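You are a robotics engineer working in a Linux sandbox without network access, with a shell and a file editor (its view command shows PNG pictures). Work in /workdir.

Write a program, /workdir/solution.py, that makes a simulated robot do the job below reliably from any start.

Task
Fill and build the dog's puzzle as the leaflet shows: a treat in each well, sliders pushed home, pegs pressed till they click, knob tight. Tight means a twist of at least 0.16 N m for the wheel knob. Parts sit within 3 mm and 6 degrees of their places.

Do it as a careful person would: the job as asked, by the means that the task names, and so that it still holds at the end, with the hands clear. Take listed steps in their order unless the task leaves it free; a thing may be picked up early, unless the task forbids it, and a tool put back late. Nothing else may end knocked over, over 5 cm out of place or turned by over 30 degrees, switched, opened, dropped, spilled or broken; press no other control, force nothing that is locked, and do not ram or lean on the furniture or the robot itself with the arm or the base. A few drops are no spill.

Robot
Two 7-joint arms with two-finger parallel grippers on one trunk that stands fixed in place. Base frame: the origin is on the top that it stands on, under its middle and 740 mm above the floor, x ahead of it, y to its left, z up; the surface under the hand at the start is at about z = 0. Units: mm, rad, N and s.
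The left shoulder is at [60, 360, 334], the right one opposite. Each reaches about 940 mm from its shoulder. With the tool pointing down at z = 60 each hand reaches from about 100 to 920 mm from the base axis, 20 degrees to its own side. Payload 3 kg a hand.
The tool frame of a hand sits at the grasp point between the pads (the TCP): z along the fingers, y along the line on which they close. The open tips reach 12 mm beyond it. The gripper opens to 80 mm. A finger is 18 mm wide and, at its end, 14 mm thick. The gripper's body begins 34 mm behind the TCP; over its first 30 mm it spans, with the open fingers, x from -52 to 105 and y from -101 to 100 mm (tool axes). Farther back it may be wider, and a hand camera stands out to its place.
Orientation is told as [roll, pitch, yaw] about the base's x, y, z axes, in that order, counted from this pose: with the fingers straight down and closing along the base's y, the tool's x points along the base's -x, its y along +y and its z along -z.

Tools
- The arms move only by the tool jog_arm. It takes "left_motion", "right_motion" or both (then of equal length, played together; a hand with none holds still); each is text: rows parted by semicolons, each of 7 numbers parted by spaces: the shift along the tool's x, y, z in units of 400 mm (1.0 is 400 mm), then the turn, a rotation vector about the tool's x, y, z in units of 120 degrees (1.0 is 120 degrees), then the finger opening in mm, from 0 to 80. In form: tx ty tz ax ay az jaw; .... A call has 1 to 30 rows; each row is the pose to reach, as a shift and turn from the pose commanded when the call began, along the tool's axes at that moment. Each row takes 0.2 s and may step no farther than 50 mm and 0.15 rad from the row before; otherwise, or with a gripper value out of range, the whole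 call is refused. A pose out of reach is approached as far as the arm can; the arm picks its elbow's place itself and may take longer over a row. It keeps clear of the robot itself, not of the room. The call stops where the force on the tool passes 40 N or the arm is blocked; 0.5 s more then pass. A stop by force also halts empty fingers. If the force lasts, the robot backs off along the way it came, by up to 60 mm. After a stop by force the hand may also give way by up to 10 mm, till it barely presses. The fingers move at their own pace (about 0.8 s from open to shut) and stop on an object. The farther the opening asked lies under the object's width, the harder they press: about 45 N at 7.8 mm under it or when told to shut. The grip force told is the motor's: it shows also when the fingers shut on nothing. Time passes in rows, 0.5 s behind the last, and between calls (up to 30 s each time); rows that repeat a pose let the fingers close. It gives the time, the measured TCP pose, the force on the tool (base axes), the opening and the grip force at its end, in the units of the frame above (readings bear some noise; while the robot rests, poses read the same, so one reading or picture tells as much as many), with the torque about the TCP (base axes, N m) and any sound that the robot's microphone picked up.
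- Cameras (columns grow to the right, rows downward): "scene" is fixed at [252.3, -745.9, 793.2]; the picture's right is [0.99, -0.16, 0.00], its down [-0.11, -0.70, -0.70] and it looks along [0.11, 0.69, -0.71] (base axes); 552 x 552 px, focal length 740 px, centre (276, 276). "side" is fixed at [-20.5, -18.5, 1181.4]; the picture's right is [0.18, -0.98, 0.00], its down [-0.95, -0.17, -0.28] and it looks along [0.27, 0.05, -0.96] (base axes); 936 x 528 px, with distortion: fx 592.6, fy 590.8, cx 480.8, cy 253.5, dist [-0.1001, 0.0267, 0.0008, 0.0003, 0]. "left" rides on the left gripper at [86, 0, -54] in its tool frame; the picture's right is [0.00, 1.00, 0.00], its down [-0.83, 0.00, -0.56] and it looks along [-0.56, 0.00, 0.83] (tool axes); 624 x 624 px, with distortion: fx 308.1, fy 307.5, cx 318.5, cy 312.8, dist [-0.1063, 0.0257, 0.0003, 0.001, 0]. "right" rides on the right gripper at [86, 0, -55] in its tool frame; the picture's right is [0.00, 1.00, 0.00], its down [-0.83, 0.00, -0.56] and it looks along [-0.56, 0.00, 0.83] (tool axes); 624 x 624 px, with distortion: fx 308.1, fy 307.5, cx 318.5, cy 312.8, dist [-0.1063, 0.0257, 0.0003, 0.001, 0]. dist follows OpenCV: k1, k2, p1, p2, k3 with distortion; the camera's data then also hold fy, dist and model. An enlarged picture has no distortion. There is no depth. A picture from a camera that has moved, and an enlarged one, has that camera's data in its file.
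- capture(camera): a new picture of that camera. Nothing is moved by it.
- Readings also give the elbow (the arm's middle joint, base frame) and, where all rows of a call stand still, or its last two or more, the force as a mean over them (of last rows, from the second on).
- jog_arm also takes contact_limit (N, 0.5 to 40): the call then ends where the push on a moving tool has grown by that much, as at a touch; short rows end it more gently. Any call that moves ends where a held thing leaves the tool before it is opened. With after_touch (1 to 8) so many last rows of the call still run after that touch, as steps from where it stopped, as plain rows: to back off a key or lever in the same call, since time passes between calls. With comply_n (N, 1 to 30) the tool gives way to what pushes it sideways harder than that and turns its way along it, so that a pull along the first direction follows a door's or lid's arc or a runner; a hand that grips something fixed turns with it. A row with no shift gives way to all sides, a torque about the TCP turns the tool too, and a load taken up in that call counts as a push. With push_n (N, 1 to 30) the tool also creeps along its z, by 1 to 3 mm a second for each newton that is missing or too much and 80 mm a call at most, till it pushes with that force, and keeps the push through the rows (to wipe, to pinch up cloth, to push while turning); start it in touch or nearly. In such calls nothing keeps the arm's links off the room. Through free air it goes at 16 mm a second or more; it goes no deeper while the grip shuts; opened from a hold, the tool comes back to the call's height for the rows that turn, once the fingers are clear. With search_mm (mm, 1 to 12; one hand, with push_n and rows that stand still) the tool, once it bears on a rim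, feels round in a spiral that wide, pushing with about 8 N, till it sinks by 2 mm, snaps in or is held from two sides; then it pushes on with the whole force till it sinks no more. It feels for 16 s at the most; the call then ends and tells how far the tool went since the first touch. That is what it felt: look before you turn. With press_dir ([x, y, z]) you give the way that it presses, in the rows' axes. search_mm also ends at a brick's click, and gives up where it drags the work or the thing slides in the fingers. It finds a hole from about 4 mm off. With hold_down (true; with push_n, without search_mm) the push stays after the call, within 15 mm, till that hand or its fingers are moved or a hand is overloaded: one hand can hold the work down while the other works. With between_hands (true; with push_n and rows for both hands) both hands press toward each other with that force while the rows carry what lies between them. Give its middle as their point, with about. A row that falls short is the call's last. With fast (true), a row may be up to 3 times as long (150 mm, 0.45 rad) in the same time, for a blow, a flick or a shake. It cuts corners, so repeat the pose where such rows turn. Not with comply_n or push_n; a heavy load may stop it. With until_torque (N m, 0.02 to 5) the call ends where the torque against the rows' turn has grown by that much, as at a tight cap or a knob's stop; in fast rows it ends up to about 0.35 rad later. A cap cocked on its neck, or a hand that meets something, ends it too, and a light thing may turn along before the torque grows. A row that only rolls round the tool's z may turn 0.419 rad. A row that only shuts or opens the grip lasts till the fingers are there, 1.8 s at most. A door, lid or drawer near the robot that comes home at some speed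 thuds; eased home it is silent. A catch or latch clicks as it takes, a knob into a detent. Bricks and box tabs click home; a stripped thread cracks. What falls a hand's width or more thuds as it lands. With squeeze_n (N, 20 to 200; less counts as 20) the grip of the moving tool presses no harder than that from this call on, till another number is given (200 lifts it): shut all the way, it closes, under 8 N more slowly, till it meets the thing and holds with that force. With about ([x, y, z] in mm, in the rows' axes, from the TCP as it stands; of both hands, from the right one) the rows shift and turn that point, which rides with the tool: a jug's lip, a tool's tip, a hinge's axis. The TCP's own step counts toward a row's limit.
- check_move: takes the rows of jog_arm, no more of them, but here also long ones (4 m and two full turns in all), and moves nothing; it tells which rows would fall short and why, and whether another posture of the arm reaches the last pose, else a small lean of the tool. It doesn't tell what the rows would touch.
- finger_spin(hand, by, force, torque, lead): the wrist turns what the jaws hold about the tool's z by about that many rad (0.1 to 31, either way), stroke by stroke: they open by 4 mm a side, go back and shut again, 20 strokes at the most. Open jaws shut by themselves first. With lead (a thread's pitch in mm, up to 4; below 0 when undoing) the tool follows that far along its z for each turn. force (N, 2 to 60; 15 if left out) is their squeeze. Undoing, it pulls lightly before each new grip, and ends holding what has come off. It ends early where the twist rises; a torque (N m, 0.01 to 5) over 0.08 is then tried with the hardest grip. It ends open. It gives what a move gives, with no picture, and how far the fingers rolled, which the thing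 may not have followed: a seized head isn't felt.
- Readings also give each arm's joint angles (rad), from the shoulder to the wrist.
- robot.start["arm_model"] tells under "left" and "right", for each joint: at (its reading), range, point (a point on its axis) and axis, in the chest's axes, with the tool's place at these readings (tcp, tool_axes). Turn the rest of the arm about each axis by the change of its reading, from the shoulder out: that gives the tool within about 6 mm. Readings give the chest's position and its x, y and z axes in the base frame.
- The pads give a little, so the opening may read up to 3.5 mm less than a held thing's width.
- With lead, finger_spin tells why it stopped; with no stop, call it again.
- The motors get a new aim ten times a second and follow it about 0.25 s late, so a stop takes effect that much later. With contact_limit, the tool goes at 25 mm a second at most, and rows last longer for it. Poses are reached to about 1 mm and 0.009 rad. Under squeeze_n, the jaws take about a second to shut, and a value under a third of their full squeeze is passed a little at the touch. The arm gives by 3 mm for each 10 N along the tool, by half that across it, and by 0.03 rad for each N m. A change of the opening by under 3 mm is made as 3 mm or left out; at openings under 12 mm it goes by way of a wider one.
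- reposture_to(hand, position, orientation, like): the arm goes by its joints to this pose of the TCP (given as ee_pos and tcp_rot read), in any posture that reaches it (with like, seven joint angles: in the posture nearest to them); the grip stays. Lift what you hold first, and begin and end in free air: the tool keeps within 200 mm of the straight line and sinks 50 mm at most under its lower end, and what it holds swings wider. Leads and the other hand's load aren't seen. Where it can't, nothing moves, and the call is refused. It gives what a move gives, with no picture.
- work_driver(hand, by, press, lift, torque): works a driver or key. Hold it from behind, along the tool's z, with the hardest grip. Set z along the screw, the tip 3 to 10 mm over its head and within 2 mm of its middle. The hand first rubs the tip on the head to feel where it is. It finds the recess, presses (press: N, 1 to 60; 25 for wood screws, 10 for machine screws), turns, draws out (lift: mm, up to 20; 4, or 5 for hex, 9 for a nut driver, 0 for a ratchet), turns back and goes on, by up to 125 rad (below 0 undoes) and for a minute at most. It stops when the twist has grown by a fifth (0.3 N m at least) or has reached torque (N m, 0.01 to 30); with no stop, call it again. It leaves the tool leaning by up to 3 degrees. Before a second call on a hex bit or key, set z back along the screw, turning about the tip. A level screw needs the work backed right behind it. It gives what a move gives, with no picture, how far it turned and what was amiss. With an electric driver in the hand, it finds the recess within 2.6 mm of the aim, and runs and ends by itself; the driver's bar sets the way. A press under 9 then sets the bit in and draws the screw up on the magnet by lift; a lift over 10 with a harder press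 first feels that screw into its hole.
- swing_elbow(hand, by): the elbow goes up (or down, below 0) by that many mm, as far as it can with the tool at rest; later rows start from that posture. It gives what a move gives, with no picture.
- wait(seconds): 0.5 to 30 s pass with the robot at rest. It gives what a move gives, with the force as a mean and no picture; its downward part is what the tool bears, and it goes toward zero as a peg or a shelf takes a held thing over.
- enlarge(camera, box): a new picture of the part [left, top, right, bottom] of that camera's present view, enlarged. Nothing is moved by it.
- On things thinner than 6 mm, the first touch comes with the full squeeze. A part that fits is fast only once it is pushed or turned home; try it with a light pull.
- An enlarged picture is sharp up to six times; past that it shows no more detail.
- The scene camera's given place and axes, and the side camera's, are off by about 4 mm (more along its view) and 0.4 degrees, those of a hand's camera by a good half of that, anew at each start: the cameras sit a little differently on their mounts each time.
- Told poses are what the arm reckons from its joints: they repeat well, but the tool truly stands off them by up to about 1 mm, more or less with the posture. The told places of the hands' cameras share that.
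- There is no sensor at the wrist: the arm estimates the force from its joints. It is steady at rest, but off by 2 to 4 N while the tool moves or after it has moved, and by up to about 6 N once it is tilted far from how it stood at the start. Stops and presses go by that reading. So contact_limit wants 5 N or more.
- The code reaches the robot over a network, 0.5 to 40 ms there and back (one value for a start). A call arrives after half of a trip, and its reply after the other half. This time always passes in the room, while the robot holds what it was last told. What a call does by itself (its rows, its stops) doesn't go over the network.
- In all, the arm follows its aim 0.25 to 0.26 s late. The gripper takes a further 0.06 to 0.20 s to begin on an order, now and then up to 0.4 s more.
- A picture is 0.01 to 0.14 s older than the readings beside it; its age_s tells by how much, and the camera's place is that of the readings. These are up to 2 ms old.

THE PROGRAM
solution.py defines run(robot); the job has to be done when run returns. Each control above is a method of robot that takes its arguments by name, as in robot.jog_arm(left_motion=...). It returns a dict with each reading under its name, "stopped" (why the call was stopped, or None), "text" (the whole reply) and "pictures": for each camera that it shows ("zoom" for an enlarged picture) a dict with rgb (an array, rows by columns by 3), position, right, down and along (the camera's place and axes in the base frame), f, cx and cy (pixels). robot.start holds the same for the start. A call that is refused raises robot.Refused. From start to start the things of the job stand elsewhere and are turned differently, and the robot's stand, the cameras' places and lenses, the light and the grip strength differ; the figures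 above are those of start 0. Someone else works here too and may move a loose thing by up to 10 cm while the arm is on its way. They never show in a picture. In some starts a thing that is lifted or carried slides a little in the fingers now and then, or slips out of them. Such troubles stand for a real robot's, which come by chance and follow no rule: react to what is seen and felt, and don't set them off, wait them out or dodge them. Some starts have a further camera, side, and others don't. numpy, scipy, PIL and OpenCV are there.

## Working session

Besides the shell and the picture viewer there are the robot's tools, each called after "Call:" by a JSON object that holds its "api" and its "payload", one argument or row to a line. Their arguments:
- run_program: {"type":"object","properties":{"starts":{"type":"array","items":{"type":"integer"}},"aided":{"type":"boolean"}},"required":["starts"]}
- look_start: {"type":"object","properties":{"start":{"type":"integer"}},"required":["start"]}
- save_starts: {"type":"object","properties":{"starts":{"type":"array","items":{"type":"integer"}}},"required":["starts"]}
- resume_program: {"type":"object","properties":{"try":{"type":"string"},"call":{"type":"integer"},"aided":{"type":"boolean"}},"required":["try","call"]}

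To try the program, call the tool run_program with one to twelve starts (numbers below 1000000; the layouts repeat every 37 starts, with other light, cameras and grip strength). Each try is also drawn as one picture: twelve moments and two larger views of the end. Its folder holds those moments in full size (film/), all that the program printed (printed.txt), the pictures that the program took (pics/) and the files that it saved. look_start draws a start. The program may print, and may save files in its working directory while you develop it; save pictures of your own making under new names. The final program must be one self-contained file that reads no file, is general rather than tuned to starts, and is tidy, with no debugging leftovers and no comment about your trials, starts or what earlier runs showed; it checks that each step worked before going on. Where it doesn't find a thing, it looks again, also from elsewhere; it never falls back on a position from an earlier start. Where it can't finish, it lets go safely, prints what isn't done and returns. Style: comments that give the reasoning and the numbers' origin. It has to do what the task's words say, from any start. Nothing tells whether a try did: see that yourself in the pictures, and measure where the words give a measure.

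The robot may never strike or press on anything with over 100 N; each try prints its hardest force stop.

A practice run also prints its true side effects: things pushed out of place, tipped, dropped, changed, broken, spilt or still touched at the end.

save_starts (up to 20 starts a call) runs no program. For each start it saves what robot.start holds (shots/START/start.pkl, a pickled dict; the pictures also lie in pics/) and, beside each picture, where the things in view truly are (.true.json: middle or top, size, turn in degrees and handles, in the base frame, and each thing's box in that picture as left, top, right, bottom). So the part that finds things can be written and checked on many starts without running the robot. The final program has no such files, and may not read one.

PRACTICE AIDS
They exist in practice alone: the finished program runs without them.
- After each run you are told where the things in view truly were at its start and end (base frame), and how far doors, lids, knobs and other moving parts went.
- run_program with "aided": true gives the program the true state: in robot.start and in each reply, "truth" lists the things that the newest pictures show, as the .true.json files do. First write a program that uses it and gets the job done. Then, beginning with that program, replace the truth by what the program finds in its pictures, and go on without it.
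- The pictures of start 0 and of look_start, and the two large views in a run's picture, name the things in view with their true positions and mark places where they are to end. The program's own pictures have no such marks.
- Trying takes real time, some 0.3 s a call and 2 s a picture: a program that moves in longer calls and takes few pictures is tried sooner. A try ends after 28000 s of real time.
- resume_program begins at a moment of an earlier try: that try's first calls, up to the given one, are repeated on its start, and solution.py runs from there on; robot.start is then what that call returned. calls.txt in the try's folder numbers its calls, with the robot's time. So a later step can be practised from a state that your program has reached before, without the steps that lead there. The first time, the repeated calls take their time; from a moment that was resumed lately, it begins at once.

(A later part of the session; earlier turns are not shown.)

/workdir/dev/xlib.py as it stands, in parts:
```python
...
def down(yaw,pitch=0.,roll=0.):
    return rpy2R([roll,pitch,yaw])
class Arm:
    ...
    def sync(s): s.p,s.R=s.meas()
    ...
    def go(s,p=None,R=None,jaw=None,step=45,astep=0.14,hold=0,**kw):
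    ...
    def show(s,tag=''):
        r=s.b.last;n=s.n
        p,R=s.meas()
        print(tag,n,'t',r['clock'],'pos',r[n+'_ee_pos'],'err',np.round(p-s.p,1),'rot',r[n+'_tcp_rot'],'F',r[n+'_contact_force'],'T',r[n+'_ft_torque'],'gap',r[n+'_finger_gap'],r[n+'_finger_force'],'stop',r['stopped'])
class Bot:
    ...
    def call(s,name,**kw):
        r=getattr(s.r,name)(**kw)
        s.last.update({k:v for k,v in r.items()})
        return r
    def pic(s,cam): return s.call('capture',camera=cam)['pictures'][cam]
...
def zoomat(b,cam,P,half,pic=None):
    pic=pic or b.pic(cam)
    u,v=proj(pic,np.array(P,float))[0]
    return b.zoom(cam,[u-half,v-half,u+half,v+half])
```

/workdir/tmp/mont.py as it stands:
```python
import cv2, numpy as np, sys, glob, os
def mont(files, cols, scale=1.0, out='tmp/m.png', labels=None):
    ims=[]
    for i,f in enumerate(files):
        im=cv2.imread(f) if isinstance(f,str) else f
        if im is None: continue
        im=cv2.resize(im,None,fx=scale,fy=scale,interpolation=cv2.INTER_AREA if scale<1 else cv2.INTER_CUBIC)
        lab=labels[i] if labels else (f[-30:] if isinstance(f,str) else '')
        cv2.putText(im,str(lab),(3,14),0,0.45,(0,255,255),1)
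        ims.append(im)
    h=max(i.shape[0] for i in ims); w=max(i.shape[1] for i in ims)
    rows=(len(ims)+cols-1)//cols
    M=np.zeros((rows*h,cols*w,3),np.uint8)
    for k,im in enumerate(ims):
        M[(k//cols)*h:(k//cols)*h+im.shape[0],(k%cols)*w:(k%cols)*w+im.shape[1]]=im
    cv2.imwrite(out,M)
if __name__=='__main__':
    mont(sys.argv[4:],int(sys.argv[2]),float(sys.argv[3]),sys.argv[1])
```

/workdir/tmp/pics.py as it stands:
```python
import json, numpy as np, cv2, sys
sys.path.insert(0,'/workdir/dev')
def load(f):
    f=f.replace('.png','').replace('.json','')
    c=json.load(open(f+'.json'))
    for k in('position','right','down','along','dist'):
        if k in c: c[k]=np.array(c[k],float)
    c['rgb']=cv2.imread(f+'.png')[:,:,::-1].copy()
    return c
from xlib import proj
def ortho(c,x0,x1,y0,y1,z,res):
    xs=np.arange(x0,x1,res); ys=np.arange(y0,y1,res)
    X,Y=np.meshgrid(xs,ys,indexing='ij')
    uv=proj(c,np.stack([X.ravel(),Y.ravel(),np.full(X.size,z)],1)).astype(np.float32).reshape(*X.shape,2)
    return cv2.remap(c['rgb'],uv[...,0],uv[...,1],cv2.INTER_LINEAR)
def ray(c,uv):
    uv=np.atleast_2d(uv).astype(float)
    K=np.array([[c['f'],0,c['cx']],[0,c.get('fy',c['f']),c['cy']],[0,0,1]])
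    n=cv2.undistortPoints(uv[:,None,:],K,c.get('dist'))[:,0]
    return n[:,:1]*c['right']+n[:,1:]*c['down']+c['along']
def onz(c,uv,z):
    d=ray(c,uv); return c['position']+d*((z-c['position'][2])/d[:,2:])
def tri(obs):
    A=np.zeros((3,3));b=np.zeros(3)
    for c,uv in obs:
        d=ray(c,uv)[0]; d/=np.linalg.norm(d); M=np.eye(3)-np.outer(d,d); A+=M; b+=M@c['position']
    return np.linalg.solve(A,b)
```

View /workdir/tmp/m1.png

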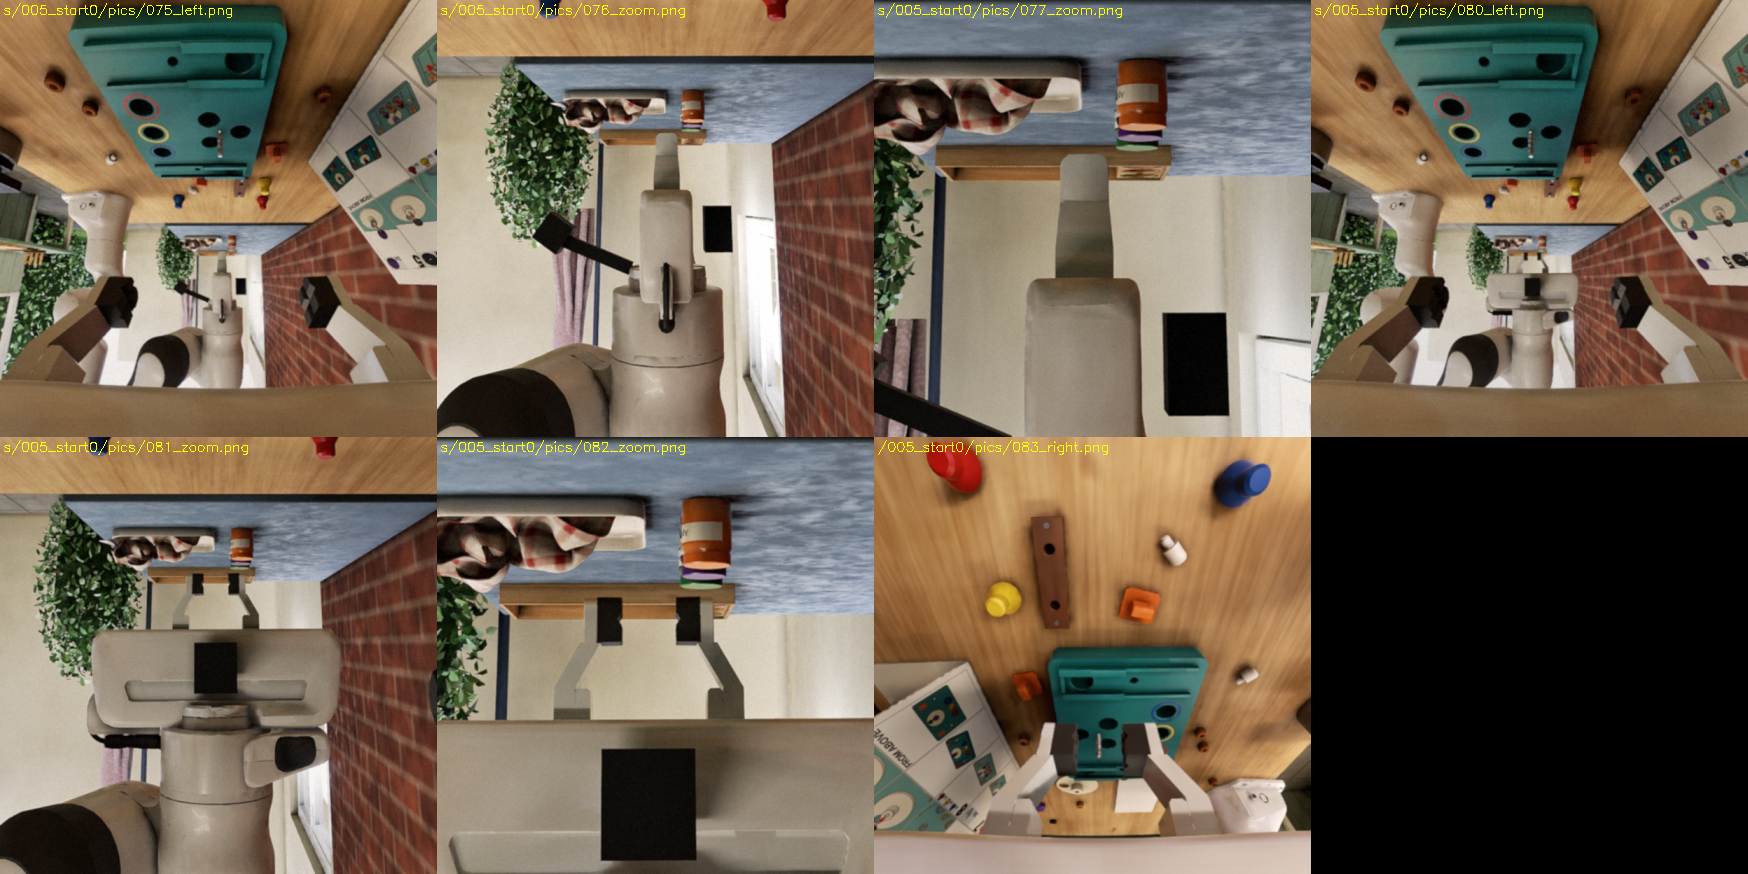

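```bash
cd /workdir; cat > tmp/a.py <<'E'
from pics import *
np.set_printoptions(precision=1,suppress=True)
L=lambda n: load('/workdir/runs/004_start0/pics/%03d_zoom'%n)
print('knob top',onz(L(39),[(270,397)],19),onz(L(45),[(270,385)],19))
print('treat top',onz(L(46),[(285,317)],15))
print('hub top',onz(L(37),[(279,301),(204,301),(354,301),(254,301)],22),onz(L(43),[(270,350)],22))
print('window',onz(L(37),[(330,477),(267,477),(393,477),(66,310),(571,310)],5))
print('peg',onz(L(27),np.array([(360,720-499),(238,843-499),(284,797-499),(250,762-499),(318,833-499)])/0.8,9))
print('slider',onz(L(25),np.array([(777-499,275)])/0.8,27))
print('rack',tri([(L(26),np.array((1224-998,324))/0.8),(L(32),np.array((234,1304-998))/0.8)]),tri([(L(26),np.array((1428-998,324))/0.8),(L(32),np.array((419,1304-998))/0.8)]))
E
cd tmp; python3 a.py
```

```text
knob top [[594.6 393.5  19. ]] [[590.  393.5  19. ]]
treat top [[476.1 375.2  15. ]]
hub top [[476.6 257.7  22. ]
 [476.6 243.5  22. ]
 [476.6 271.9  22. ]
 [476.6 252.9  22. ]] [[476.1 257.3  22. ]]
window [[510.7 259.3   5. ]
 [510.7 246.5   5. ]
 [510.7 272.1   5. ]
 [476.9 205.7   5. ]
 [476.8 308.2   5. ]]
peg [[ 343.  -246.1    9. ]
 [ 365.9 -268.7    9. ]
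 [ 357.3 -260.2    9. ]
 [ 350.9 -266.5    9. ]
 [ 364.  -253.9    9. ]]
slider [[ 382.9 -191.7   27. ]]
rack [ 482.3 -257.7   18.2] [ 482.1 -197.1   18.4]
```

```bash
cd /workdir; cat >> dev/xlib.py <<'E'
def tru(b,key,near=None):
    T=[t for t in b.last.get('truth',[]) if key in t['name']]
    if near is not None: T=sorted(T,key=lambda t:np.hypot(t['centre'][0]-near[0],t['centre'][1]-near[1]))[:1]
    for t in T: print('   truth',t['name'],t['centre'],t['yaw'],t['tilt'])
def txt(r):
    keep=[l for l in r['text'].split('\n') if not l.startswith(('left_','right_','chest','clock')) and 'joints allow' not in l]
    if keep: print('   >>',' | '.join(keep))
def B(x,y): return [388+y,20-x]
def pick(A,xy,z,yaw,open_,sq=20,H=130):
    A.go([*A.p[:2],H]); A.go([*xy,H],down(yaw),jaw=open_); A.go([*xy,z+10]); A.go([*xy,z],step=5,hold=1)
    r=A.go(jaw=0,squeeze_n=sq); A.show('grip'); txt(r)
    A.go([*xy,H])
E
cat > dev/x1.py <<'E'
def run(robot):
    b=Bot(robot); A=b.L
    b.R.go([400,-400,300])
    wells=[B(0,70),B(26.8,23.5),B(-26.8,23.5),B(-118,62),B(118,62),B(0,-64)]
    for xy,w,z in zip([(479,378),(565,263),(570,72),(234,54),(214,102)],wells,(19,17,15,19,19)):
        pick(A,xy,z,0,40); 
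        if z<18 : p=b.pic('left'); zoomat(b,'left',A.p,52,p)
        yaw=math.pi/2 if abs(w[1]-20)>100 else 0
        if w[0]>455: yaw=0
        if abs(w[0]-411.5)<1: yaw=0 if w[1]>20 else 0
        if abs(w[0]-411.5)<1: yaw=math.radians(-60 if w[1]>20 else 60)*-1
        A.go([*w,130],down(-yaw if abs(w[1]-20)>100 else 0)); A.go([*w,80]); r=A.go([*w,38],step=4,contact_limit=5); A.show('touch'); txt(r)
        A.go(A.p+[0,0,1]); r=A.go(jaw=28); txt(r); A.go([*w,130]); b.pic('left'); tru(b,'treat',w)
    pick(A,(479,261),21,math.radians(4),50,40); p=b.pic('left'); zoomat(b,'left',A.p,80,p); tru(b,'wheel')
    P=B(0,39)
    A.go([*P,130],down(0)); A.go([*P,100]); p=b.pic('left'); zoomat(b,'left',A.p+[0,0,-20],100,p)
    r=A.go([*P,45],step=4,contact_limit=6); A.show('wheel down'); txt(r); tru(b,'wheel')
E
cat dev/xlib.py dev/x1.py > solution.py
```

```text
(no output)
```

Call:
{"api": "run_program", "payload": {
  "starts": [0],
  "aided": true
}}

```text
start 0: the program ran to its end; ended at 108 s after 83 calls; force stops 1, the hardest at 40 N; side effects: puzzle wheel is still touched; picture: runs/006_start0/film.png
truly, at the start (base frame, mm): puzzle board middle [388.0, 20.0, 37.0], turned -90.0 degrees; round dog treat middle [565.0, 263.0, 8.0], turned 44.0 degrees; round dog treat middle [369.0, 200.0, 11.0], turned -3.0 degrees; round dog treat middle [570.0, 72.0, 8.0], turned 163.0 degrees; round dog treat middle [138.0, 262.0, 8.0], turned -97.0 degrees; round dog treat middle [184.0, 343.0, 8.0], turned -36.0 degrees; round dog treat middle [479.0, 378.0, 8.0], turned -174.0 degrees; round dog treat middle [214.0, 102.0, 8.0], turned 12.0 degrees; round dog treat middle [234.0, 54.0, 8.0], turned 79.0 degrees; window wheel middle [479.0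, 261.0, 11.0], turned -86.0 degrees; wheel collar middle [575.0, 531.0, 5.0], turned -65.0 degrees; puzzle slider middle [537.0, -69.0, 14.0], turned -169.0 degrees; puzzle slider middle [378.0, -194.0, 14.0], turned 78.0 degrees; red cone middle [555.0, -332.0, 21.0], turned 95.0 degrees; yellow cone middle [538.0, -207.0, 21.0], turned 9.0 degrees; blue cone middle [296.0, -319.0, 21.0], turned 71.0 degrees
truly, at the end (base frame, mm): puzzle board middle [388.0, 20.0, 37.0], turned -90.0 degrees; round dog treat middle [412.0, -6.0, 16.0], turned 44.0 degrees; round dog treat middle [369.0, 200.0, 11.0], turned -3.0 degrees; round dog treat middle [413.0, 47.0, 16.0], turned 165.0 degrees; round dog treat middle [138.0, 262.0, 8.0], turned -97.0 degrees; round dog treat middle [184.0, 343.0, 8.0], turned -36.0 degrees; round dog treat middle [457.0, 21.0, 16.0], turned -170.0 degrees; round dog treat middle [450.0, -97.0, 16.0], turned -78.0 degrees; round dog treat middle [450.0, 138.0, 16.0], turned -11.0 degrees; window wheel middle [428.0, 21.0, 42.0], turned -89.0 degrees; wheel collar middle [575.0, 531.0, 5.0], turned -65.0 degrees; puzzle slider middle [537.0, -69.0, 14.0], turned -169.0 degrees; puzzle slider middle [378.0, -194.0, 14.0], turned 78.0 degrees; red cone middle [555.0, -332.0, 21.0], turned 95.0 degrees; yellow cone middle [538.0, -207.0, 21.0], turned 9.0 degrees; blue cone middle [296.0, -319.0, 21.0], turned 71.0 degrees
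.0, 16.0] 165.0 0
grip left t 61.4 pos [234.2, 53.7, 18.5] err [ 0.2 -0.3 -0.5] rot [0.0, 0.002, 0.0] F [-0.9, -0.3, 1.3] T [-0.06, -0.07, 0.19] gap 20.3 16.7 stop None
touch left t 68.9 pos [450.2, 137.5, 50.2] err [0. 0. 0.] rot [0.007, -0.002, -1.567] F [-0.5, -1.0, -0.2] T [0.15, -0.03, 0.04] gap 20.2 17.9 stop stopped in row 10 (left hand): the force on the tool passed its limit at 40 N (the readings are from after the stop); the commanded pose is now the measured one
   >> stops so far: 1, the hardest at 40 N | stopped in row 10 (left hand): the force on the tool passed its limit at 40 N (the readings are from after the stop); the commanded pose is now the measured one
   >> stops so far: 1, the hardest at 40 N
   truth round dog treat [450.0, 138.0, 16.0] -11.0 0
grip left t 80.2 pos [214.5, 102.2, 18.9] err [ 0.5  0.2 -0.1] rot [0.0, 0.0, 0.002] F [-1.3, 0.2, 0.1] T [-0.04, -0.11, 0.14] gap 20.3 18.0 stop None
   >> stops so far: 1, the hardest at 40 N
touch left t 89.1 pos [449.3, -97.9, 50.2] err [0. 0. 0.] rot [0.002, 0.0, -1.571] F [-0.2, 0.9, 1.4] T [0.0, 0.04, 0.04] gap 20.2 16.7 stop stopped in row 10 (left hand): the force on the tool changed by as much as was asked; the commanded pose now lies on the row's line, as far along as the tool got
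   >> stops so far: 1, the hardest at 40 N | stopped in row 10 (left hand): the force on the tool changed by as much as was asked; the commanded pose now lies on the row's line, as far along as the tool got
   >> stops so far: 1, the hardest at 40 N
   truth round dog treat [450.0, -97.0, 16.0] -78.0 0
grip left t 100.4 pos [479.2, 260.8, 20.6] err [ 0.2 -0.2 -0.4] rot [-0.002, 0.002, 0.066] F [0.5, 0.2, 0.6] T [-0.13, 0.16, 0.09] gap 29.2 39.9 stop None
   >> stops so far: 1, the hardest at 40 N
   truth window wheel [481.0, 262.0, 120.0] -86.0 0
   truth wheel collar [575.0, 531.0, 5.0] -65.0 0
wheel down left t 108.4 pos [428.3, 20.4, 51.5] err [0. 0. 0.] rot [-0.002, 0.002, 0.0] F [-0.8, 0.2, 0.8] T [-0.14, -0.11, 0.18] gap 29.2 40.2 stop stopped in row 14 (left hand): the force on the tool changed by as much as was asked; the commanded pose now lies on the row's line, as far along as the tool got
   >> stops so far: 1, the hardest at 40 N | stopped in row 14 (left hand): the force on the tool changed by as much as was asked; the commanded pose now lies on the row's line, as far along as the tool got
   truth window wheel [428.0, 21.0, 42.0] -89.0 0
   truth wheel collar [575.0, 531.0, 5.0] -65.0 0
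```

```bash
cd /workdir; head -14 runs/006_start0/printed.txt | cut -c1-200; tail -3 runs/006_start0/calls.txt; python3 tmp/mont.py tmp/m1.png 4 0.7 $(ls runs/006_start0/pics/*zoom.png) $(ls runs/006_start0/pics/*left.png | sed -n '3p;8,10p')
```

```text
grip left t 9.4 pos [479.2, 378.3, 19.2] err [0.2 0.3 0.2] rot [0.0, 0.0, 0.0] F [-0.9, -0.7, -0.2] T [-0.03, -0.13, 0.23] gap 20.0 17.8 stop None
touch left t 18.1 pos [457.6, 19.5, 43.1] err [0. 0. 0.] rot [0.0, 0.0, 0.0] F [-2.9, -0.7, 1.6] T [-0.01, -0.28, 0.08] gap 20.2 17.4 stop stopped in row 11 (left hand): the force on the tool changed 
   >> stopped in row 11 (left hand): the force on the tool changed by as much as was asked; the commanded pose now lies on the row's line, as far along as the tool got
   truth round dog treat [457.0, 21.0, 16.0] -170.0 0
grip left t 27.5 pos [565.6, 263.5, 17.4] err [0.6 0.5 0.4] rot [0.0, 0.0, 0.0] F [0.2, -0.3, 2.6] T [-0.01, -0.03, 0.14] gap 20.3 17.9 stop None
touch left t 34.5 pos [412.1, -6.5, 43.1] err [0. 0. 0.] rot [0.0, 0.0, 0.0] F [-1.9, 0.6, 0.4] T [-0.12, -0.05, 0.07] gap 20.3 17.7 stop stopped in row 11 (left hand): the force on the tool changed b
   >> stopped in row 11 (left hand): the force on the tool changed by as much as was asked; the commanded pose now lies on the row's line, as far along as the tool got
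   truth round dog treat [412.0, -6.0, 16.0] 44.0 0
grip left t 45.1 pos [569.0, 72.0, 15.1] err [-1.   0.   0.1] rot [0.0, 0.002, 0.0] F [-1.4, 0.2, 1.1] T [-0.03, -0.11, 0.17] gap 20.0 17.1 stop None
touch left t 51.8 pos [411.5, 46.8, 43.4] err [0. 0. 0.] rot [0.0, 0.0, 0.0] F [-1.8, 0.7, 1.6] T [-0.21, -0.22, 0.06] gap 20.0 18.2 stop stopped in row 11 (left hand): the force on the tool changed b
   >> stopped in row 11 (left hand): the force on the tool changed by as much as was asked; the commanded pose now lies on the row's line, as far along as the tool got
   truth round dog treat [412.0, 47.0, 16.0] 165.0 0
grip left t 61.4 pos [234.2, 53.7, 18.5] err [ 0.2 -0.3 -0.5] rot [0.0, 0.002, 0.0] F [-0.9, -0.3, 1.3] T [-0.06, -0.07, 0.19] gap 20.3 16.7 stop None
touch left t 68.9 pos [450.2, 137.5, 50.2] err [0. 0. 0.] rot [0.007, -0.002, -1.567] F [-0.5, -1.0, -0.2] T [0.15, -0.03, 0.04] gap 20.2 17.9 stop stopped in row 10 (left hand): the force on the tool
81 104.9 s capture
82 104.9 s enlarge
83 108.4 s jog_arm
```

View /workdir/tmp/m1.png

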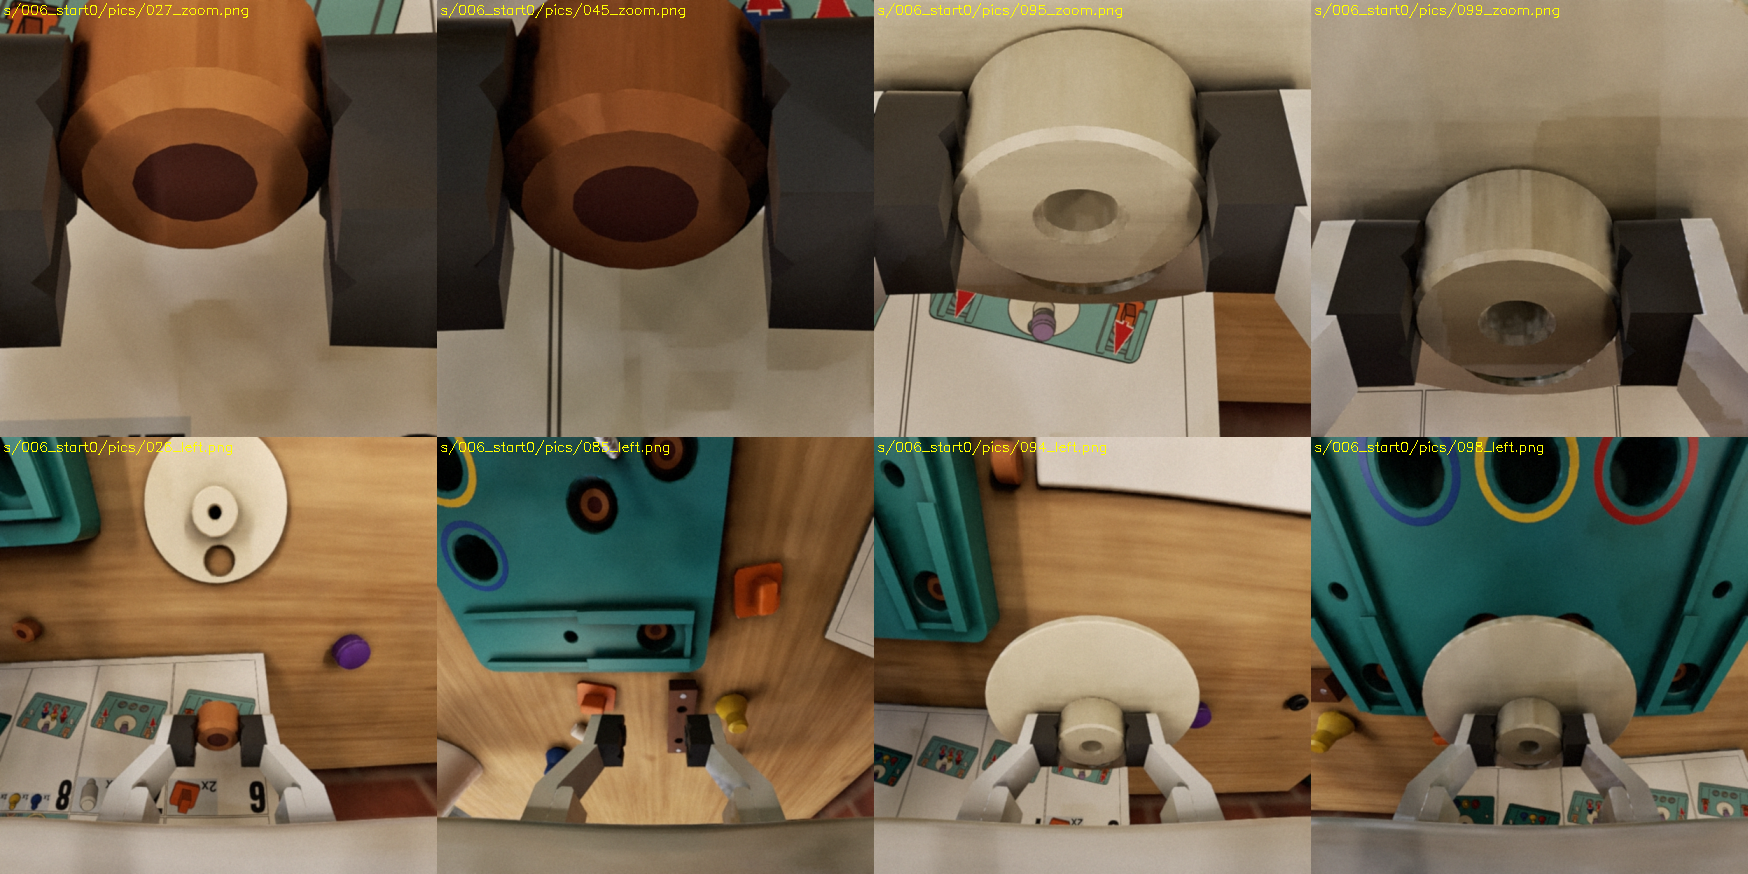

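```bash
cd /workdir; cat > dev/x1.py <<'E'
def run(robot):
    b=Bot(robot); A=b.L
    A.jaw=0
    A.go(jaw=42,hold=2); A.go(A.p+[0,0,80]); tru(b,'wheel')
    P=B(0,39)
    pick(A,(575,531),13.7,0,45,20); p=b.pic('left'); zoomat(b,'left',A.p+[0,0,-7],52,p); tru(b,'collar')
    A.go([*P,130],down(0)); A.go([*P,100],hold=1); p=b.pic('left'); zoomat(b,'left',A.p+[0,0,-15],80,p)
    A.go([*P,92],step=4)
    r=A.go([*P,60],step=2,contact_limit=6); A.show('collar down'); txt(r); tru(b,'collar')
    A.go(jaw=36,hold=2); A.go(A.p+[0,0,70]); tru(b,'wheel')
    K=[595,396.5]
    A.go([*K,130],down(math.pi/2),jaw=55); A.go([*K,30]); A.go([*K,15],step=5); A.go(jaw=0,squeeze_n=20); A.show('k'); A.go(jaw=55); A.go([*K,60])
    A.go(R=down(0)); A.go([*K,30]); A.go([*K,15],step=5); A.go(jaw=0,squeeze_n=30); A.show('k'); A.go([*K,130]); p=b.pic('left'); zoomat(b,'left',A.p+[0,0,-5],75,p); tru(b,'knob')
    A.go([*P,130]); A.go([*P,100],hold=1);  p=b.pic('left'); zoomat(b,'left',A.p+[0,0,-15],80,p)
    r=A.go([*P,70],step=1,contact_limit=5); A.show('knob down'); txt(r); tru(b,'knob')
    p=b.pic('left'); zoomat(b,'left',A.p+[0,0,-15],80,p)
    r=A.go(hold=4,push_n=6); A.show('push'); txt(r)
    for k in range(4):
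        r=b.call('finger_spin',hand='left',by=25,force=15,torque=0.2,lead=1.25); A.sync(); A.show('spin'); txt(r); tru(b,'wheel')
        b.pic('left')
E
cat dev/xlib.py dev/x1.py > solution.py
```

```text
(no output)
```

Call:
{"api": "resume_program", "payload": {
  "try": "006_start0",
  "call": 83,
  "aided": true
}}

```text
start 0: the program ran to its end; ended at 329 s after 47 calls; force stops 1, the hardest at 40 N; side effects: none; picture: runs/007_start0/film.png
truly, at the start (base frame, mm): puzzle board middle [388.0, 20.0, 37.0], turned -90.0 degrees; round dog treat middle [565.0, 263.0, 8.0], turned 44.0 degrees; round dog treat middle [369.0, 200.0, 11.0], turned -3.0 degrees; round dog treat middle [570.0, 72.0, 8.0], turned 163.0 degrees; round dog treat middle [138.0, 262.0, 8.0], turned -97.0 degrees; round dog treat middle [184.0, 343.0, 8.0], turned -36.0 degrees; round dog treat middle [479.0, 378.0, 8.0], turned -174.0 degrees; round dog treat middle [214.0, 102.0, 8.0], turned 12.0 degrees; round dog treat middle [234.0, 54.0, 8.0], turned 79.0 degrees; window wheel middle [479.0, 261.0, 11.0], turned -86.0 degrees; wheel collar middle [575.0, 531.0, 5.0], turned -65.0 degrees; puzzle slider middle [537.0, -69.0, 14.0], turned -169.0 degrees; puzzle slider middle [378.0, -194.0, 14.0], turned 78.0 degrees; red cone middle [555.0, -332.0, 21.0], turned 95.0 degrees; yellow cone middle [538.0, -207.0, 21.0], turned 9.0 degrees; blue cone middle [296.0, -319.0, 21.0], turned 71.0 degrees
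truly, at the end (base frame, mm): puzzle board middle [386.0, 22.0, 37.0], turned -90.0 degrees; round dog treat middle [410.0, -4.0, 16.0], turned 45.0 degrees; round dog treat middle [369.0, 200.0, 11.0], turned -3.0 degrees; round dog treat middle [410.0, 49.0, 16.0], turned 165.0 degrees; round dog treat middle [138.0, 262.0, 8.0], turned -97.0 degrees; round dog treat middle [184.0, 343.0, 8.0], turned -36.0 degrees; round dog treat middle [455.0, 23.0, 16.0], turned -169.0 degrees; round dog treat middle [449.0, -95.0, 16.0], turned -78.0 degrees; round dog treat middle [448.0, 140.0, 16.0], turned -11.0 degrees; window wheel middle [426.0, 22.0, 42.0], turned -89.0 degrees; wheel collar middle [426.0, 22.0, 58.0], turned -66.0 degrees; puzzle slider middle [537.0, -69.0, 14.0], turned -169.0 degrees; puzzle slider middle [378.0, -194.0, 14.0], turned 78.0 degrees; red cone middle [555.0, -332.0, 21.0], turned 95.0 degrees; yellow cone middle [538.0, -207.0, 21.0], turned 9.0 degrees; blue cone middle [296.0, -319.0, 21.0], turned 71.0 degrees
  2.2] rot [-0.001, -0.004, 1.571] F [-1.3, 0.4, 0.1] T [-0.1, -0.23, 0.1] gap 33.1 16.9 stop None
k left t 148.5 pos [594.3, 396.9, 16.7] err [-0.7  0.4  1.7] rot [0.003, -0.003, -0.002] F [-1.5, 0.0, 0.7] T [-0.16, -0.24, 0.09] gap 32.4 25.7 stop None
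knob down left t 156.7 pos [426.7, 19.6, 89.2] err [0. 0. 0.] rot [0.003, -0.002, 0.0] F [-0.5, 0.6, 0.2] T [-0.16, -0.08, 0.18] gap 32.4 26.6 stop stopped in row 14 (left hand): the force on the tool changed by as much as was asked; the commanded pose now lies on the row's line, as far along as the tool got
   >> stops so far: 1, the hardest at 40 N | stopped in row 14 (left hand): the force on the tool changed by as much as was asked; the commanded pose now lies on the row's line, as far along as the tool got
push left t 158.3 pos [426.8, 19.6, 88.9] err [0. 0. 0.] rot [0.004, -0.007, -0.002] F [1.2, 1.9, 5.7] T [-0.13, -0.11, 0.18] gap 32.4 26.2 stop None
   >> stops so far: 1, the hardest at 40 N
spin left t 227.1 pos [426.2, 20.8, 83.0] err [0. 0. 0.] rot [-0.018, 0.004, 1.381] F [-0.9, 1.1, 0.0] T [-0.16, -0.14, 0.1] gap 50.1 0.0 stop None
   >> stops so far: 1, the hardest at 40 N | fingers rolled: 20.595 | strokes: 7
   truth window wheel [427.0, 22.0, 42.0] -89.0 0
   truth wheel collar [426.0, 21.0, 58.0] -66.0 0
spin left t 291.7 pos [425.7, 21.6, 81.7] err [0. 0. 0.] rot [0.004, 0.009, 1.536] F [-1.0, -0.1, 0.4] T [0.01, -0.21, 0.11] gap 49.1 0.0 stop None
   >> stops so far: 1, the hardest at 40 N | fingers rolled: 15.533 | strokes: 6
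   truth window wheel [426.0, 22.0, 42.0] -89.0 0
   truth wheel collar [426.0, 22.0, 58.0] -66.0 0
spin left t 316.1 pos [425.6, 21.7, 81.0] err [0. 0. 0.] rot [0.005, -0.004, -2.958] F [-0.7, 0.4, -0.8] T [-0.19, -0.1, 0.13] gap 49.1 0.0 stop the twist at the wrist rose to the torque asked for
   >> stops so far: 1, the hardest at 40 N | fingers rolled: 1.117 | strokes: 3 | stopped: the twist at the wrist rose to the torque asked for
   truth window wheel [426.0, 22.0, 42.0] -89.0 0
   truth wheel collar [426.0, 22.0, 58.0] -66.0 0
spin left t 329.1 pos [425.9, 21.7, 80.9] err [0. 0. 0.] rot [0.003, -0.003, -2.981] F [-1.1, 0.7, 0.1] T [-0.17, -0.09, 0.09] gap 49.1 0.1 stop the twist at the wrist rose to the torque asked for
   >> stops so far: 1, the hardest at 40 N | fingers rolled: 0.0 | strokes: 2 | stopped: the twist at the wrist rose to the torque asked for
   truth window wheel [426.0, 22.0, 42.0] -89.0 0
   truth wheel collar [426.0, 22.0, 58.0] -66.0 0
```

```bash
cd /workdir; head -12 runs/007_start0/printed.txt | cut -c1-200; tail -12 runs/007_start0/calls.txt; python3 tmp/mont.py tmp/m1.png 4 0.7 $(ls runs/007_start0/pics/*zoom.png | tail -5) $(ls runs/007_start0/pics/*left.png | tail -3)
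```

```text
   truth window wheel [428.0, 21.0, 42.0] -89.0 0
   truth wheel collar [575.0, 531.0, 5.0] -65.0 0
grip left t 120.6 pos [574.1, 531.3, 15.0] err [-0.9  0.3  1.3] rot [-0.001, 0.002, 0.0] F [-0.5, 0.1, -0.6] T [-0.04, -0.04, 0.09] gap 22.6 17.0 stop None
   >> stops so far: 1, the hardest at 40 N
   truth wheel collar [575.0, 531.0, 121.0] -65.0 0
collar down left t 130.5 pos [426.6, 19.8, 67.7] err [0. 0. 0.] rot [-0.001, 0.004, 0.0] F [-0.3, 0.4, -0.6] T [-0.06, -0.17, 0.07] gap 22.5 16.6 stop stopped in row 15 (left hand): the force on the t
   >> stops so far: 1, the hardest at 40 N | stopped in row 15 (left hand): the force on the tool changed by as much as was asked; the commanded pose now lies on the row's line, as far along as the to
   truth wheel collar [428.0, 20.0, 58.0] -66.0 0
   truth window wheel [428.0, 21.0, 42.0] -89.0 0
   truth wheel collar [428.0, 20.0, 58.0] -66.0 0
k left t 140.3 pos [594.3, 396.6, 17.2] err [-0.7  0.1  2.2] rot [-0.001, -0.004, 1.571] F [-1.3, 0.4, 0.1] T [-0.1, -0.23, 0.1] gap 33.1 16.9 stop None
k left t 148.5 pos [594.3, 396.9, 16.7] err [-0.7  0.4  1.7] rot [0.003, -0.003, -0.002] F [-1.5, 0.0, 0.7] T [-0.16, -0.24, 0.09] gap 32.4 25.7 stop None
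119 156.7 s jog_arm
120 156.7 s capture
121 156.8 s enlarge
122 158.3 s jog_arm
123 227.1 s finger_spin
124 227.1 s capture
125 291.7 s finger_spin
126 291.7 s capture
127 316.1 s finger_spin
128 316.2 s capture
129 329.1 s finger_spin
130 329.1 s capture
```

View /workdir/tmp/m1.png

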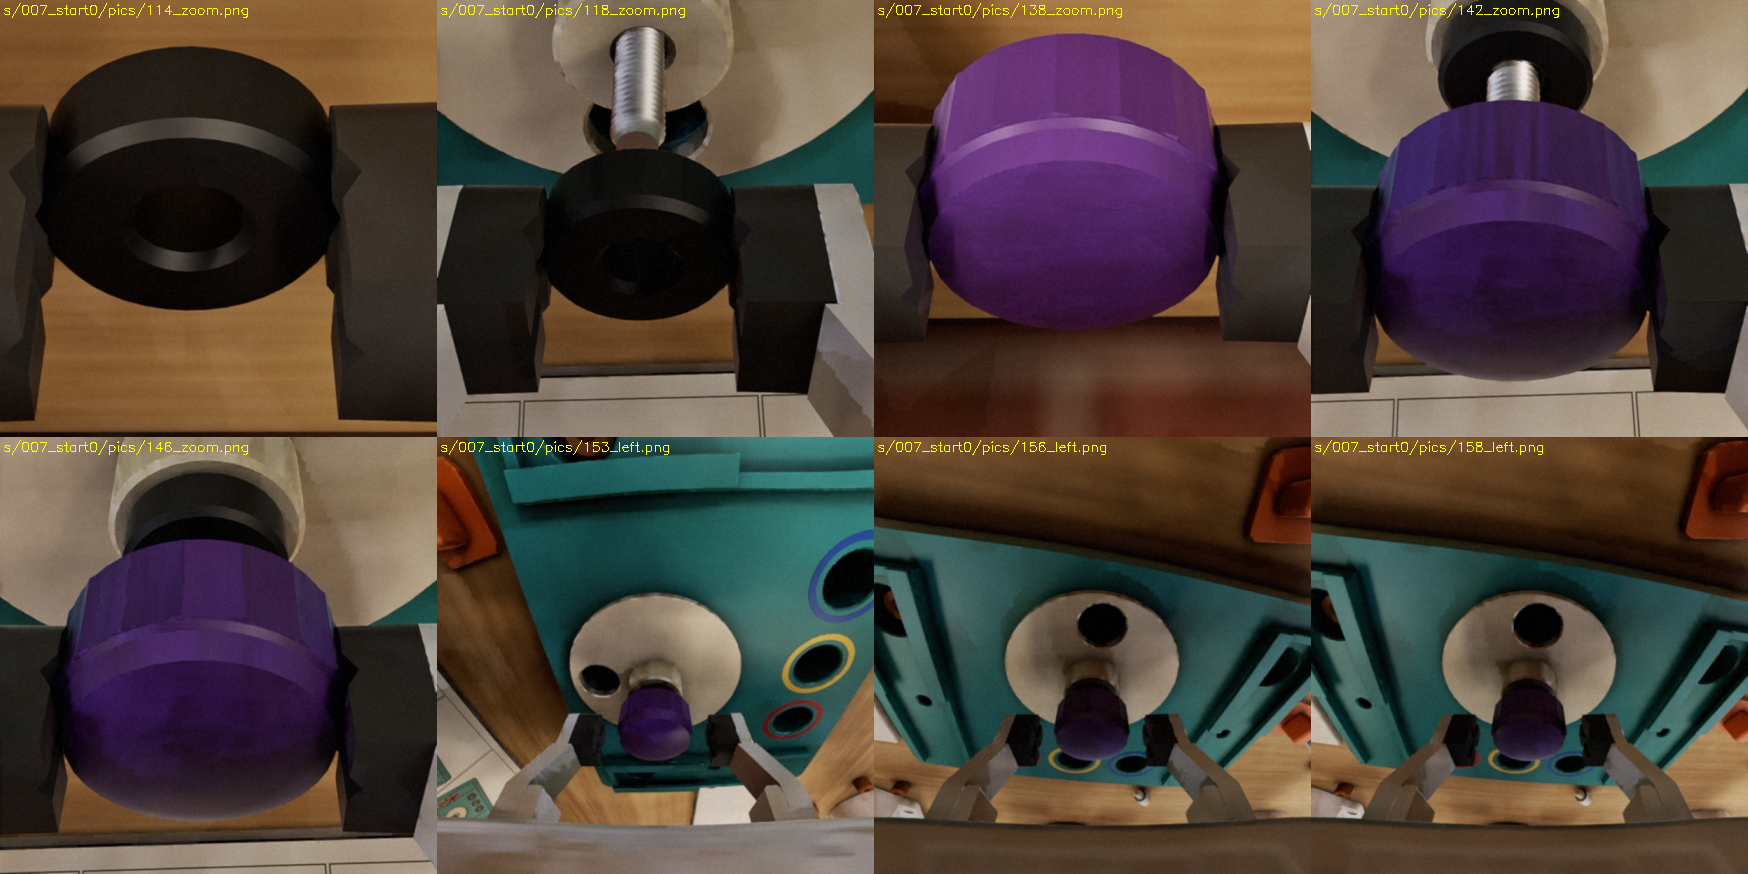

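```bash
cd /workdir; cat > dev/x1.py <<'E'
def run(robot):
    b=Bot(robot); A=b.L
    A.jaw=50
    A.go(R=down(-1.5)); A.go(R=down(0)); A.go(R=down(0.8))
    A.go(jaw=0,squeeze_n=60); A.show('g')
    y=0.8
    for k in range(40):
        y-=0.04
        r=A.go(R=down(y),hold=2); l=b.last
        print(k,round(y,2),l['left_tcp_rot'][2],l['left_ft_torque'],l['left_contact_force'],l['left_finger_force'],[(t['centre'],t['yaw']) for t in l['truth'] if t['name'] in('puzzle board','window wheel')]); 
        if 'sound' in r['text'] or 'heard' in r['text']: txt(r)
    print(r['text'])
E
cat dev/xlib.py dev/x1.py > solution.py
```

```text
(no output)
```

Call:
{"api": "resume_program", "payload": {
  "try": "007_start0",
  "call": 130,
  "aided": true
}}

```text
start 0: the program ran to its end; ended at 384 s after 44 calls; force stops 0; side effects: puzzle knob is still touched; picture: runs/008_start0/film.png
truly, at the start (base frame, mm): puzzle board middle [388.0, 20.0, 37.0], turned -90.0 degrees; round dog treat middle [565.0, 263.0, 8.0], turned 44.0 degrees; round dog treat middle [369.0, 200.0, 11.0], turned -3.0 degrees; round dog treat middle [570.0, 72.0, 8.0], turned 163.0 degrees; round dog treat middle [138.0, 262.0, 8.0], turned -97.0 degrees; round dog treat middle [184.0, 343.0, 8.0], turned -36.0 degrees; round dog treat middle [479.0, 378.0, 8.0], turned -174.0 degrees; round dog treat middle [214.0, 102.0, 8.0], turned 12.0 degrees; round dog treat middle [234.0, 54.0, 8.0], turned 79.0 degrees; window wheel middle [479.0, 261.0, 11.0], turned -86.0 degrees; wheel collar middle [575.0, 531.0, 5.0], turned -65.0 degrees; puzzle slider middle [537.0, -69.0, 14.0], turned -169.0 degrees; puzzle slider middle [378.0, -194.0, 14.0], turned 78.0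 degrees; red cone middle [555.0, -332.0, 21.0], turned 95.0 degrees; yellow cone middle [538.0, -207.0, 21.0], turned 9.0 degrees; blue cone middle [296.0, -319.0, 21.0], turned 71.0 degrees
truly, at the end (base frame, mm): puzzle board middle [386.0, 22.0, 37.0], turned -90.0 degrees; round dog treat middle [410.0, -4.0, 16.0], turned 45.0 degrees; round dog treat middle [369.0, 200.0, 11.0], turned -3.0 degrees; round dog treat middle [138.0, 262.0, 8.0], turned -97.0 degrees; round dog treat middle [184.0, 343.0, 8.0], turned -36.0 degrees; round dog treat middle [456.0, 23.0, 16.0], turned -169.0 degrees; round dog treat middle [449.0, -95.0, 16.0], turned -78.0 degrees; round dog treat middle [448.0, 140.0, 16.0], turned -11.0 degrees; window wheel middle [427.0, 23.0, 42.0], turned -89.0 degrees; wheel collar middle [426.0, 22.0, 58.0], turned -74.0 degrees; puzzle slider middle [537.0, -69.0, 14.0], turned -169.0 degrees; puzzle slider middle [378.0, -194.0, 14.0], turned 78.0 degrees; red cone middle [555.0, -332.0, 21.0], turned 95.0 degrees; yellow cone middle [538.0, -207.0, 21.0], turned 9.0 degrees; blue cone middle [296.0, -319.0, 21.0], turned 71.0 degrees; wheel knob middle [426.0, 22.0, 72.0], turned 4.0 degrees
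, 37.0], -90.0), ([427.0, 23.0, 42.0], -89.0)]
27 -0.32 -0.309 [-0.21, -0.11, 0.46] [-1.5, 1.7, -1.0] 44.8 [([386.0, 22.0, 37.0], -90.0), ([427.0, 23.0, 42.0], -89.0)]
28 -0.36 -0.347 [-0.13, -0.22, 0.38] [-0.6, 0.4, -0.3] 45.0 [([386.0, 22.0, 37.0], -90.0), ([427.0, 23.0, 42.0], -89.0)]
29 -0.4 -0.396 [-0.17, -0.39, 0.35] [-1.4, 1.4, 0.5] 45.1 [([386.0, 22.0, 37.0], -90.0), ([427.0, 23.0, 42.0], -89.0)]
30 -0.44 -0.436 [-0.24, -0.27, 0.31] [-1.0, 1.3, 0.5] 44.6 [([386.0, 22.0, 37.0], -90.0), ([427.0, 23.0, 42.0], -89.0)]
31 -0.48 -0.478 [-0.21, -0.2, 0.2] [-0.6, 0.8, 0.3] 45.1 [([386.0, 22.0, 37.0], -90.0), ([427.0, 23.0, 42.0], -89.0)]
32 -0.52 -0.515 [-0.29, -0.19, 0.3] [-0.4, 1.2, -0.5] 44.9 [([386.0, 22.0, 37.0], -90.0), ([427.0, 23.0, 42.0], -89.0)]
33 -0.56 -0.544 [-0.13, -0.15, 0.59] [-0.2, 0.4, -0.7] 45.0 [([386.0, 22.0, 37.0], -90.0), ([427.0, 23.0, 42.0], -89.0)]
34 -0.6 -0.578 [-0.11, -0.13, 0.8] [-1.2, -0.6, -0.6] 45.2 [([386.0, 22.0, 37.0], -90.0), ([427.0, 23.0, 42.0], -89.0)]
35 -0.64 -0.614 [-0.02, -0.14, 0.97] [-1.4, -1.5, -0.4] 44.9 [([386.0, 22.0, 37.0], -90.0), ([427.0, 23.0, 42.0], -89.0)]
36 -0.68 -0.653 [-0.06, -0.21, 0.8] [-0.8, 2.4, -0.1] 45.5 [([386.0, 22.0, 37.0], -90.0), ([427.0, 23.0, 42.0], -89.0)]
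37 -0.72 -0.693 [-0.03, -0.09, 0.74] [1.0, 2.9, 0.2] 45.0 [([386.0, 22.0, 37.0], -90.0), ([427.0, 23.0, 42.0], -89.0)]
38 -0.76 -0.735 [-0.14, -0.17, 0.75] [0.1, 3.4, -0.2] 44.7 [([386.0, 22.0, 37.0], -90.0), ([427.0, 23.0, 42.0], -89.0)]
39 -0.8 -0.783 [-0.3, -0.05, 0.64] [-0.9, 0.3, -0.3] 45.3 [([386.0, 22.0, 37.0], -90.0), ([427.0, 23.0, 42.0], -89.0)]
clock: 383.6
left_ee_pos: [426.0, 22.1, 78.9]
left_tcp_rot: [-0.003, 0.002, -0.783]
left_contact_force: [-0.9, 0.3, -0.3]
left_mean force: [-0.76, 0.72, -0.44]
left_ft_torque: [-0.3, -0.05, 0.64]
left_finger_gap: 32.8
left_finger_force: 45.3
left_joint angles: [0.396, 0.356, 0.316, 2.389, -0.257, 0.428, 0.145]
left_elbow: [219.0, 266.1, 602.8]
right_ee_pos: [399.7, -399.6, 300.6]
right_tcp_rot: [0.002, -0.002, 0.0]
right_contact_force: [-0.1, -1.4, 0.0]
right_mean force: [-0.17, -1.43, -0.05]
right_ft_torque: [-0.03, -0.05, -0.14]
right_finger_gap: 80.0
right_finger_force: 0.1
right_joint angles: [0.145, -0.639, -0.255, 2.74, -0.176, 1.028, 0.028]
right_elbow: [-59.9, -398.1, 635.0]
left joints allow a turn about the tool's z of: [4.363, -2.793]
chest position: [-0.1, -0.0, 333.8]
chest axes: [[1.0, 0.0, 0.0], [0.0, 1.0, 0.0], [0.0, 0.0, 1.0]]
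stops so far: 1, the hardest at 40 N
```

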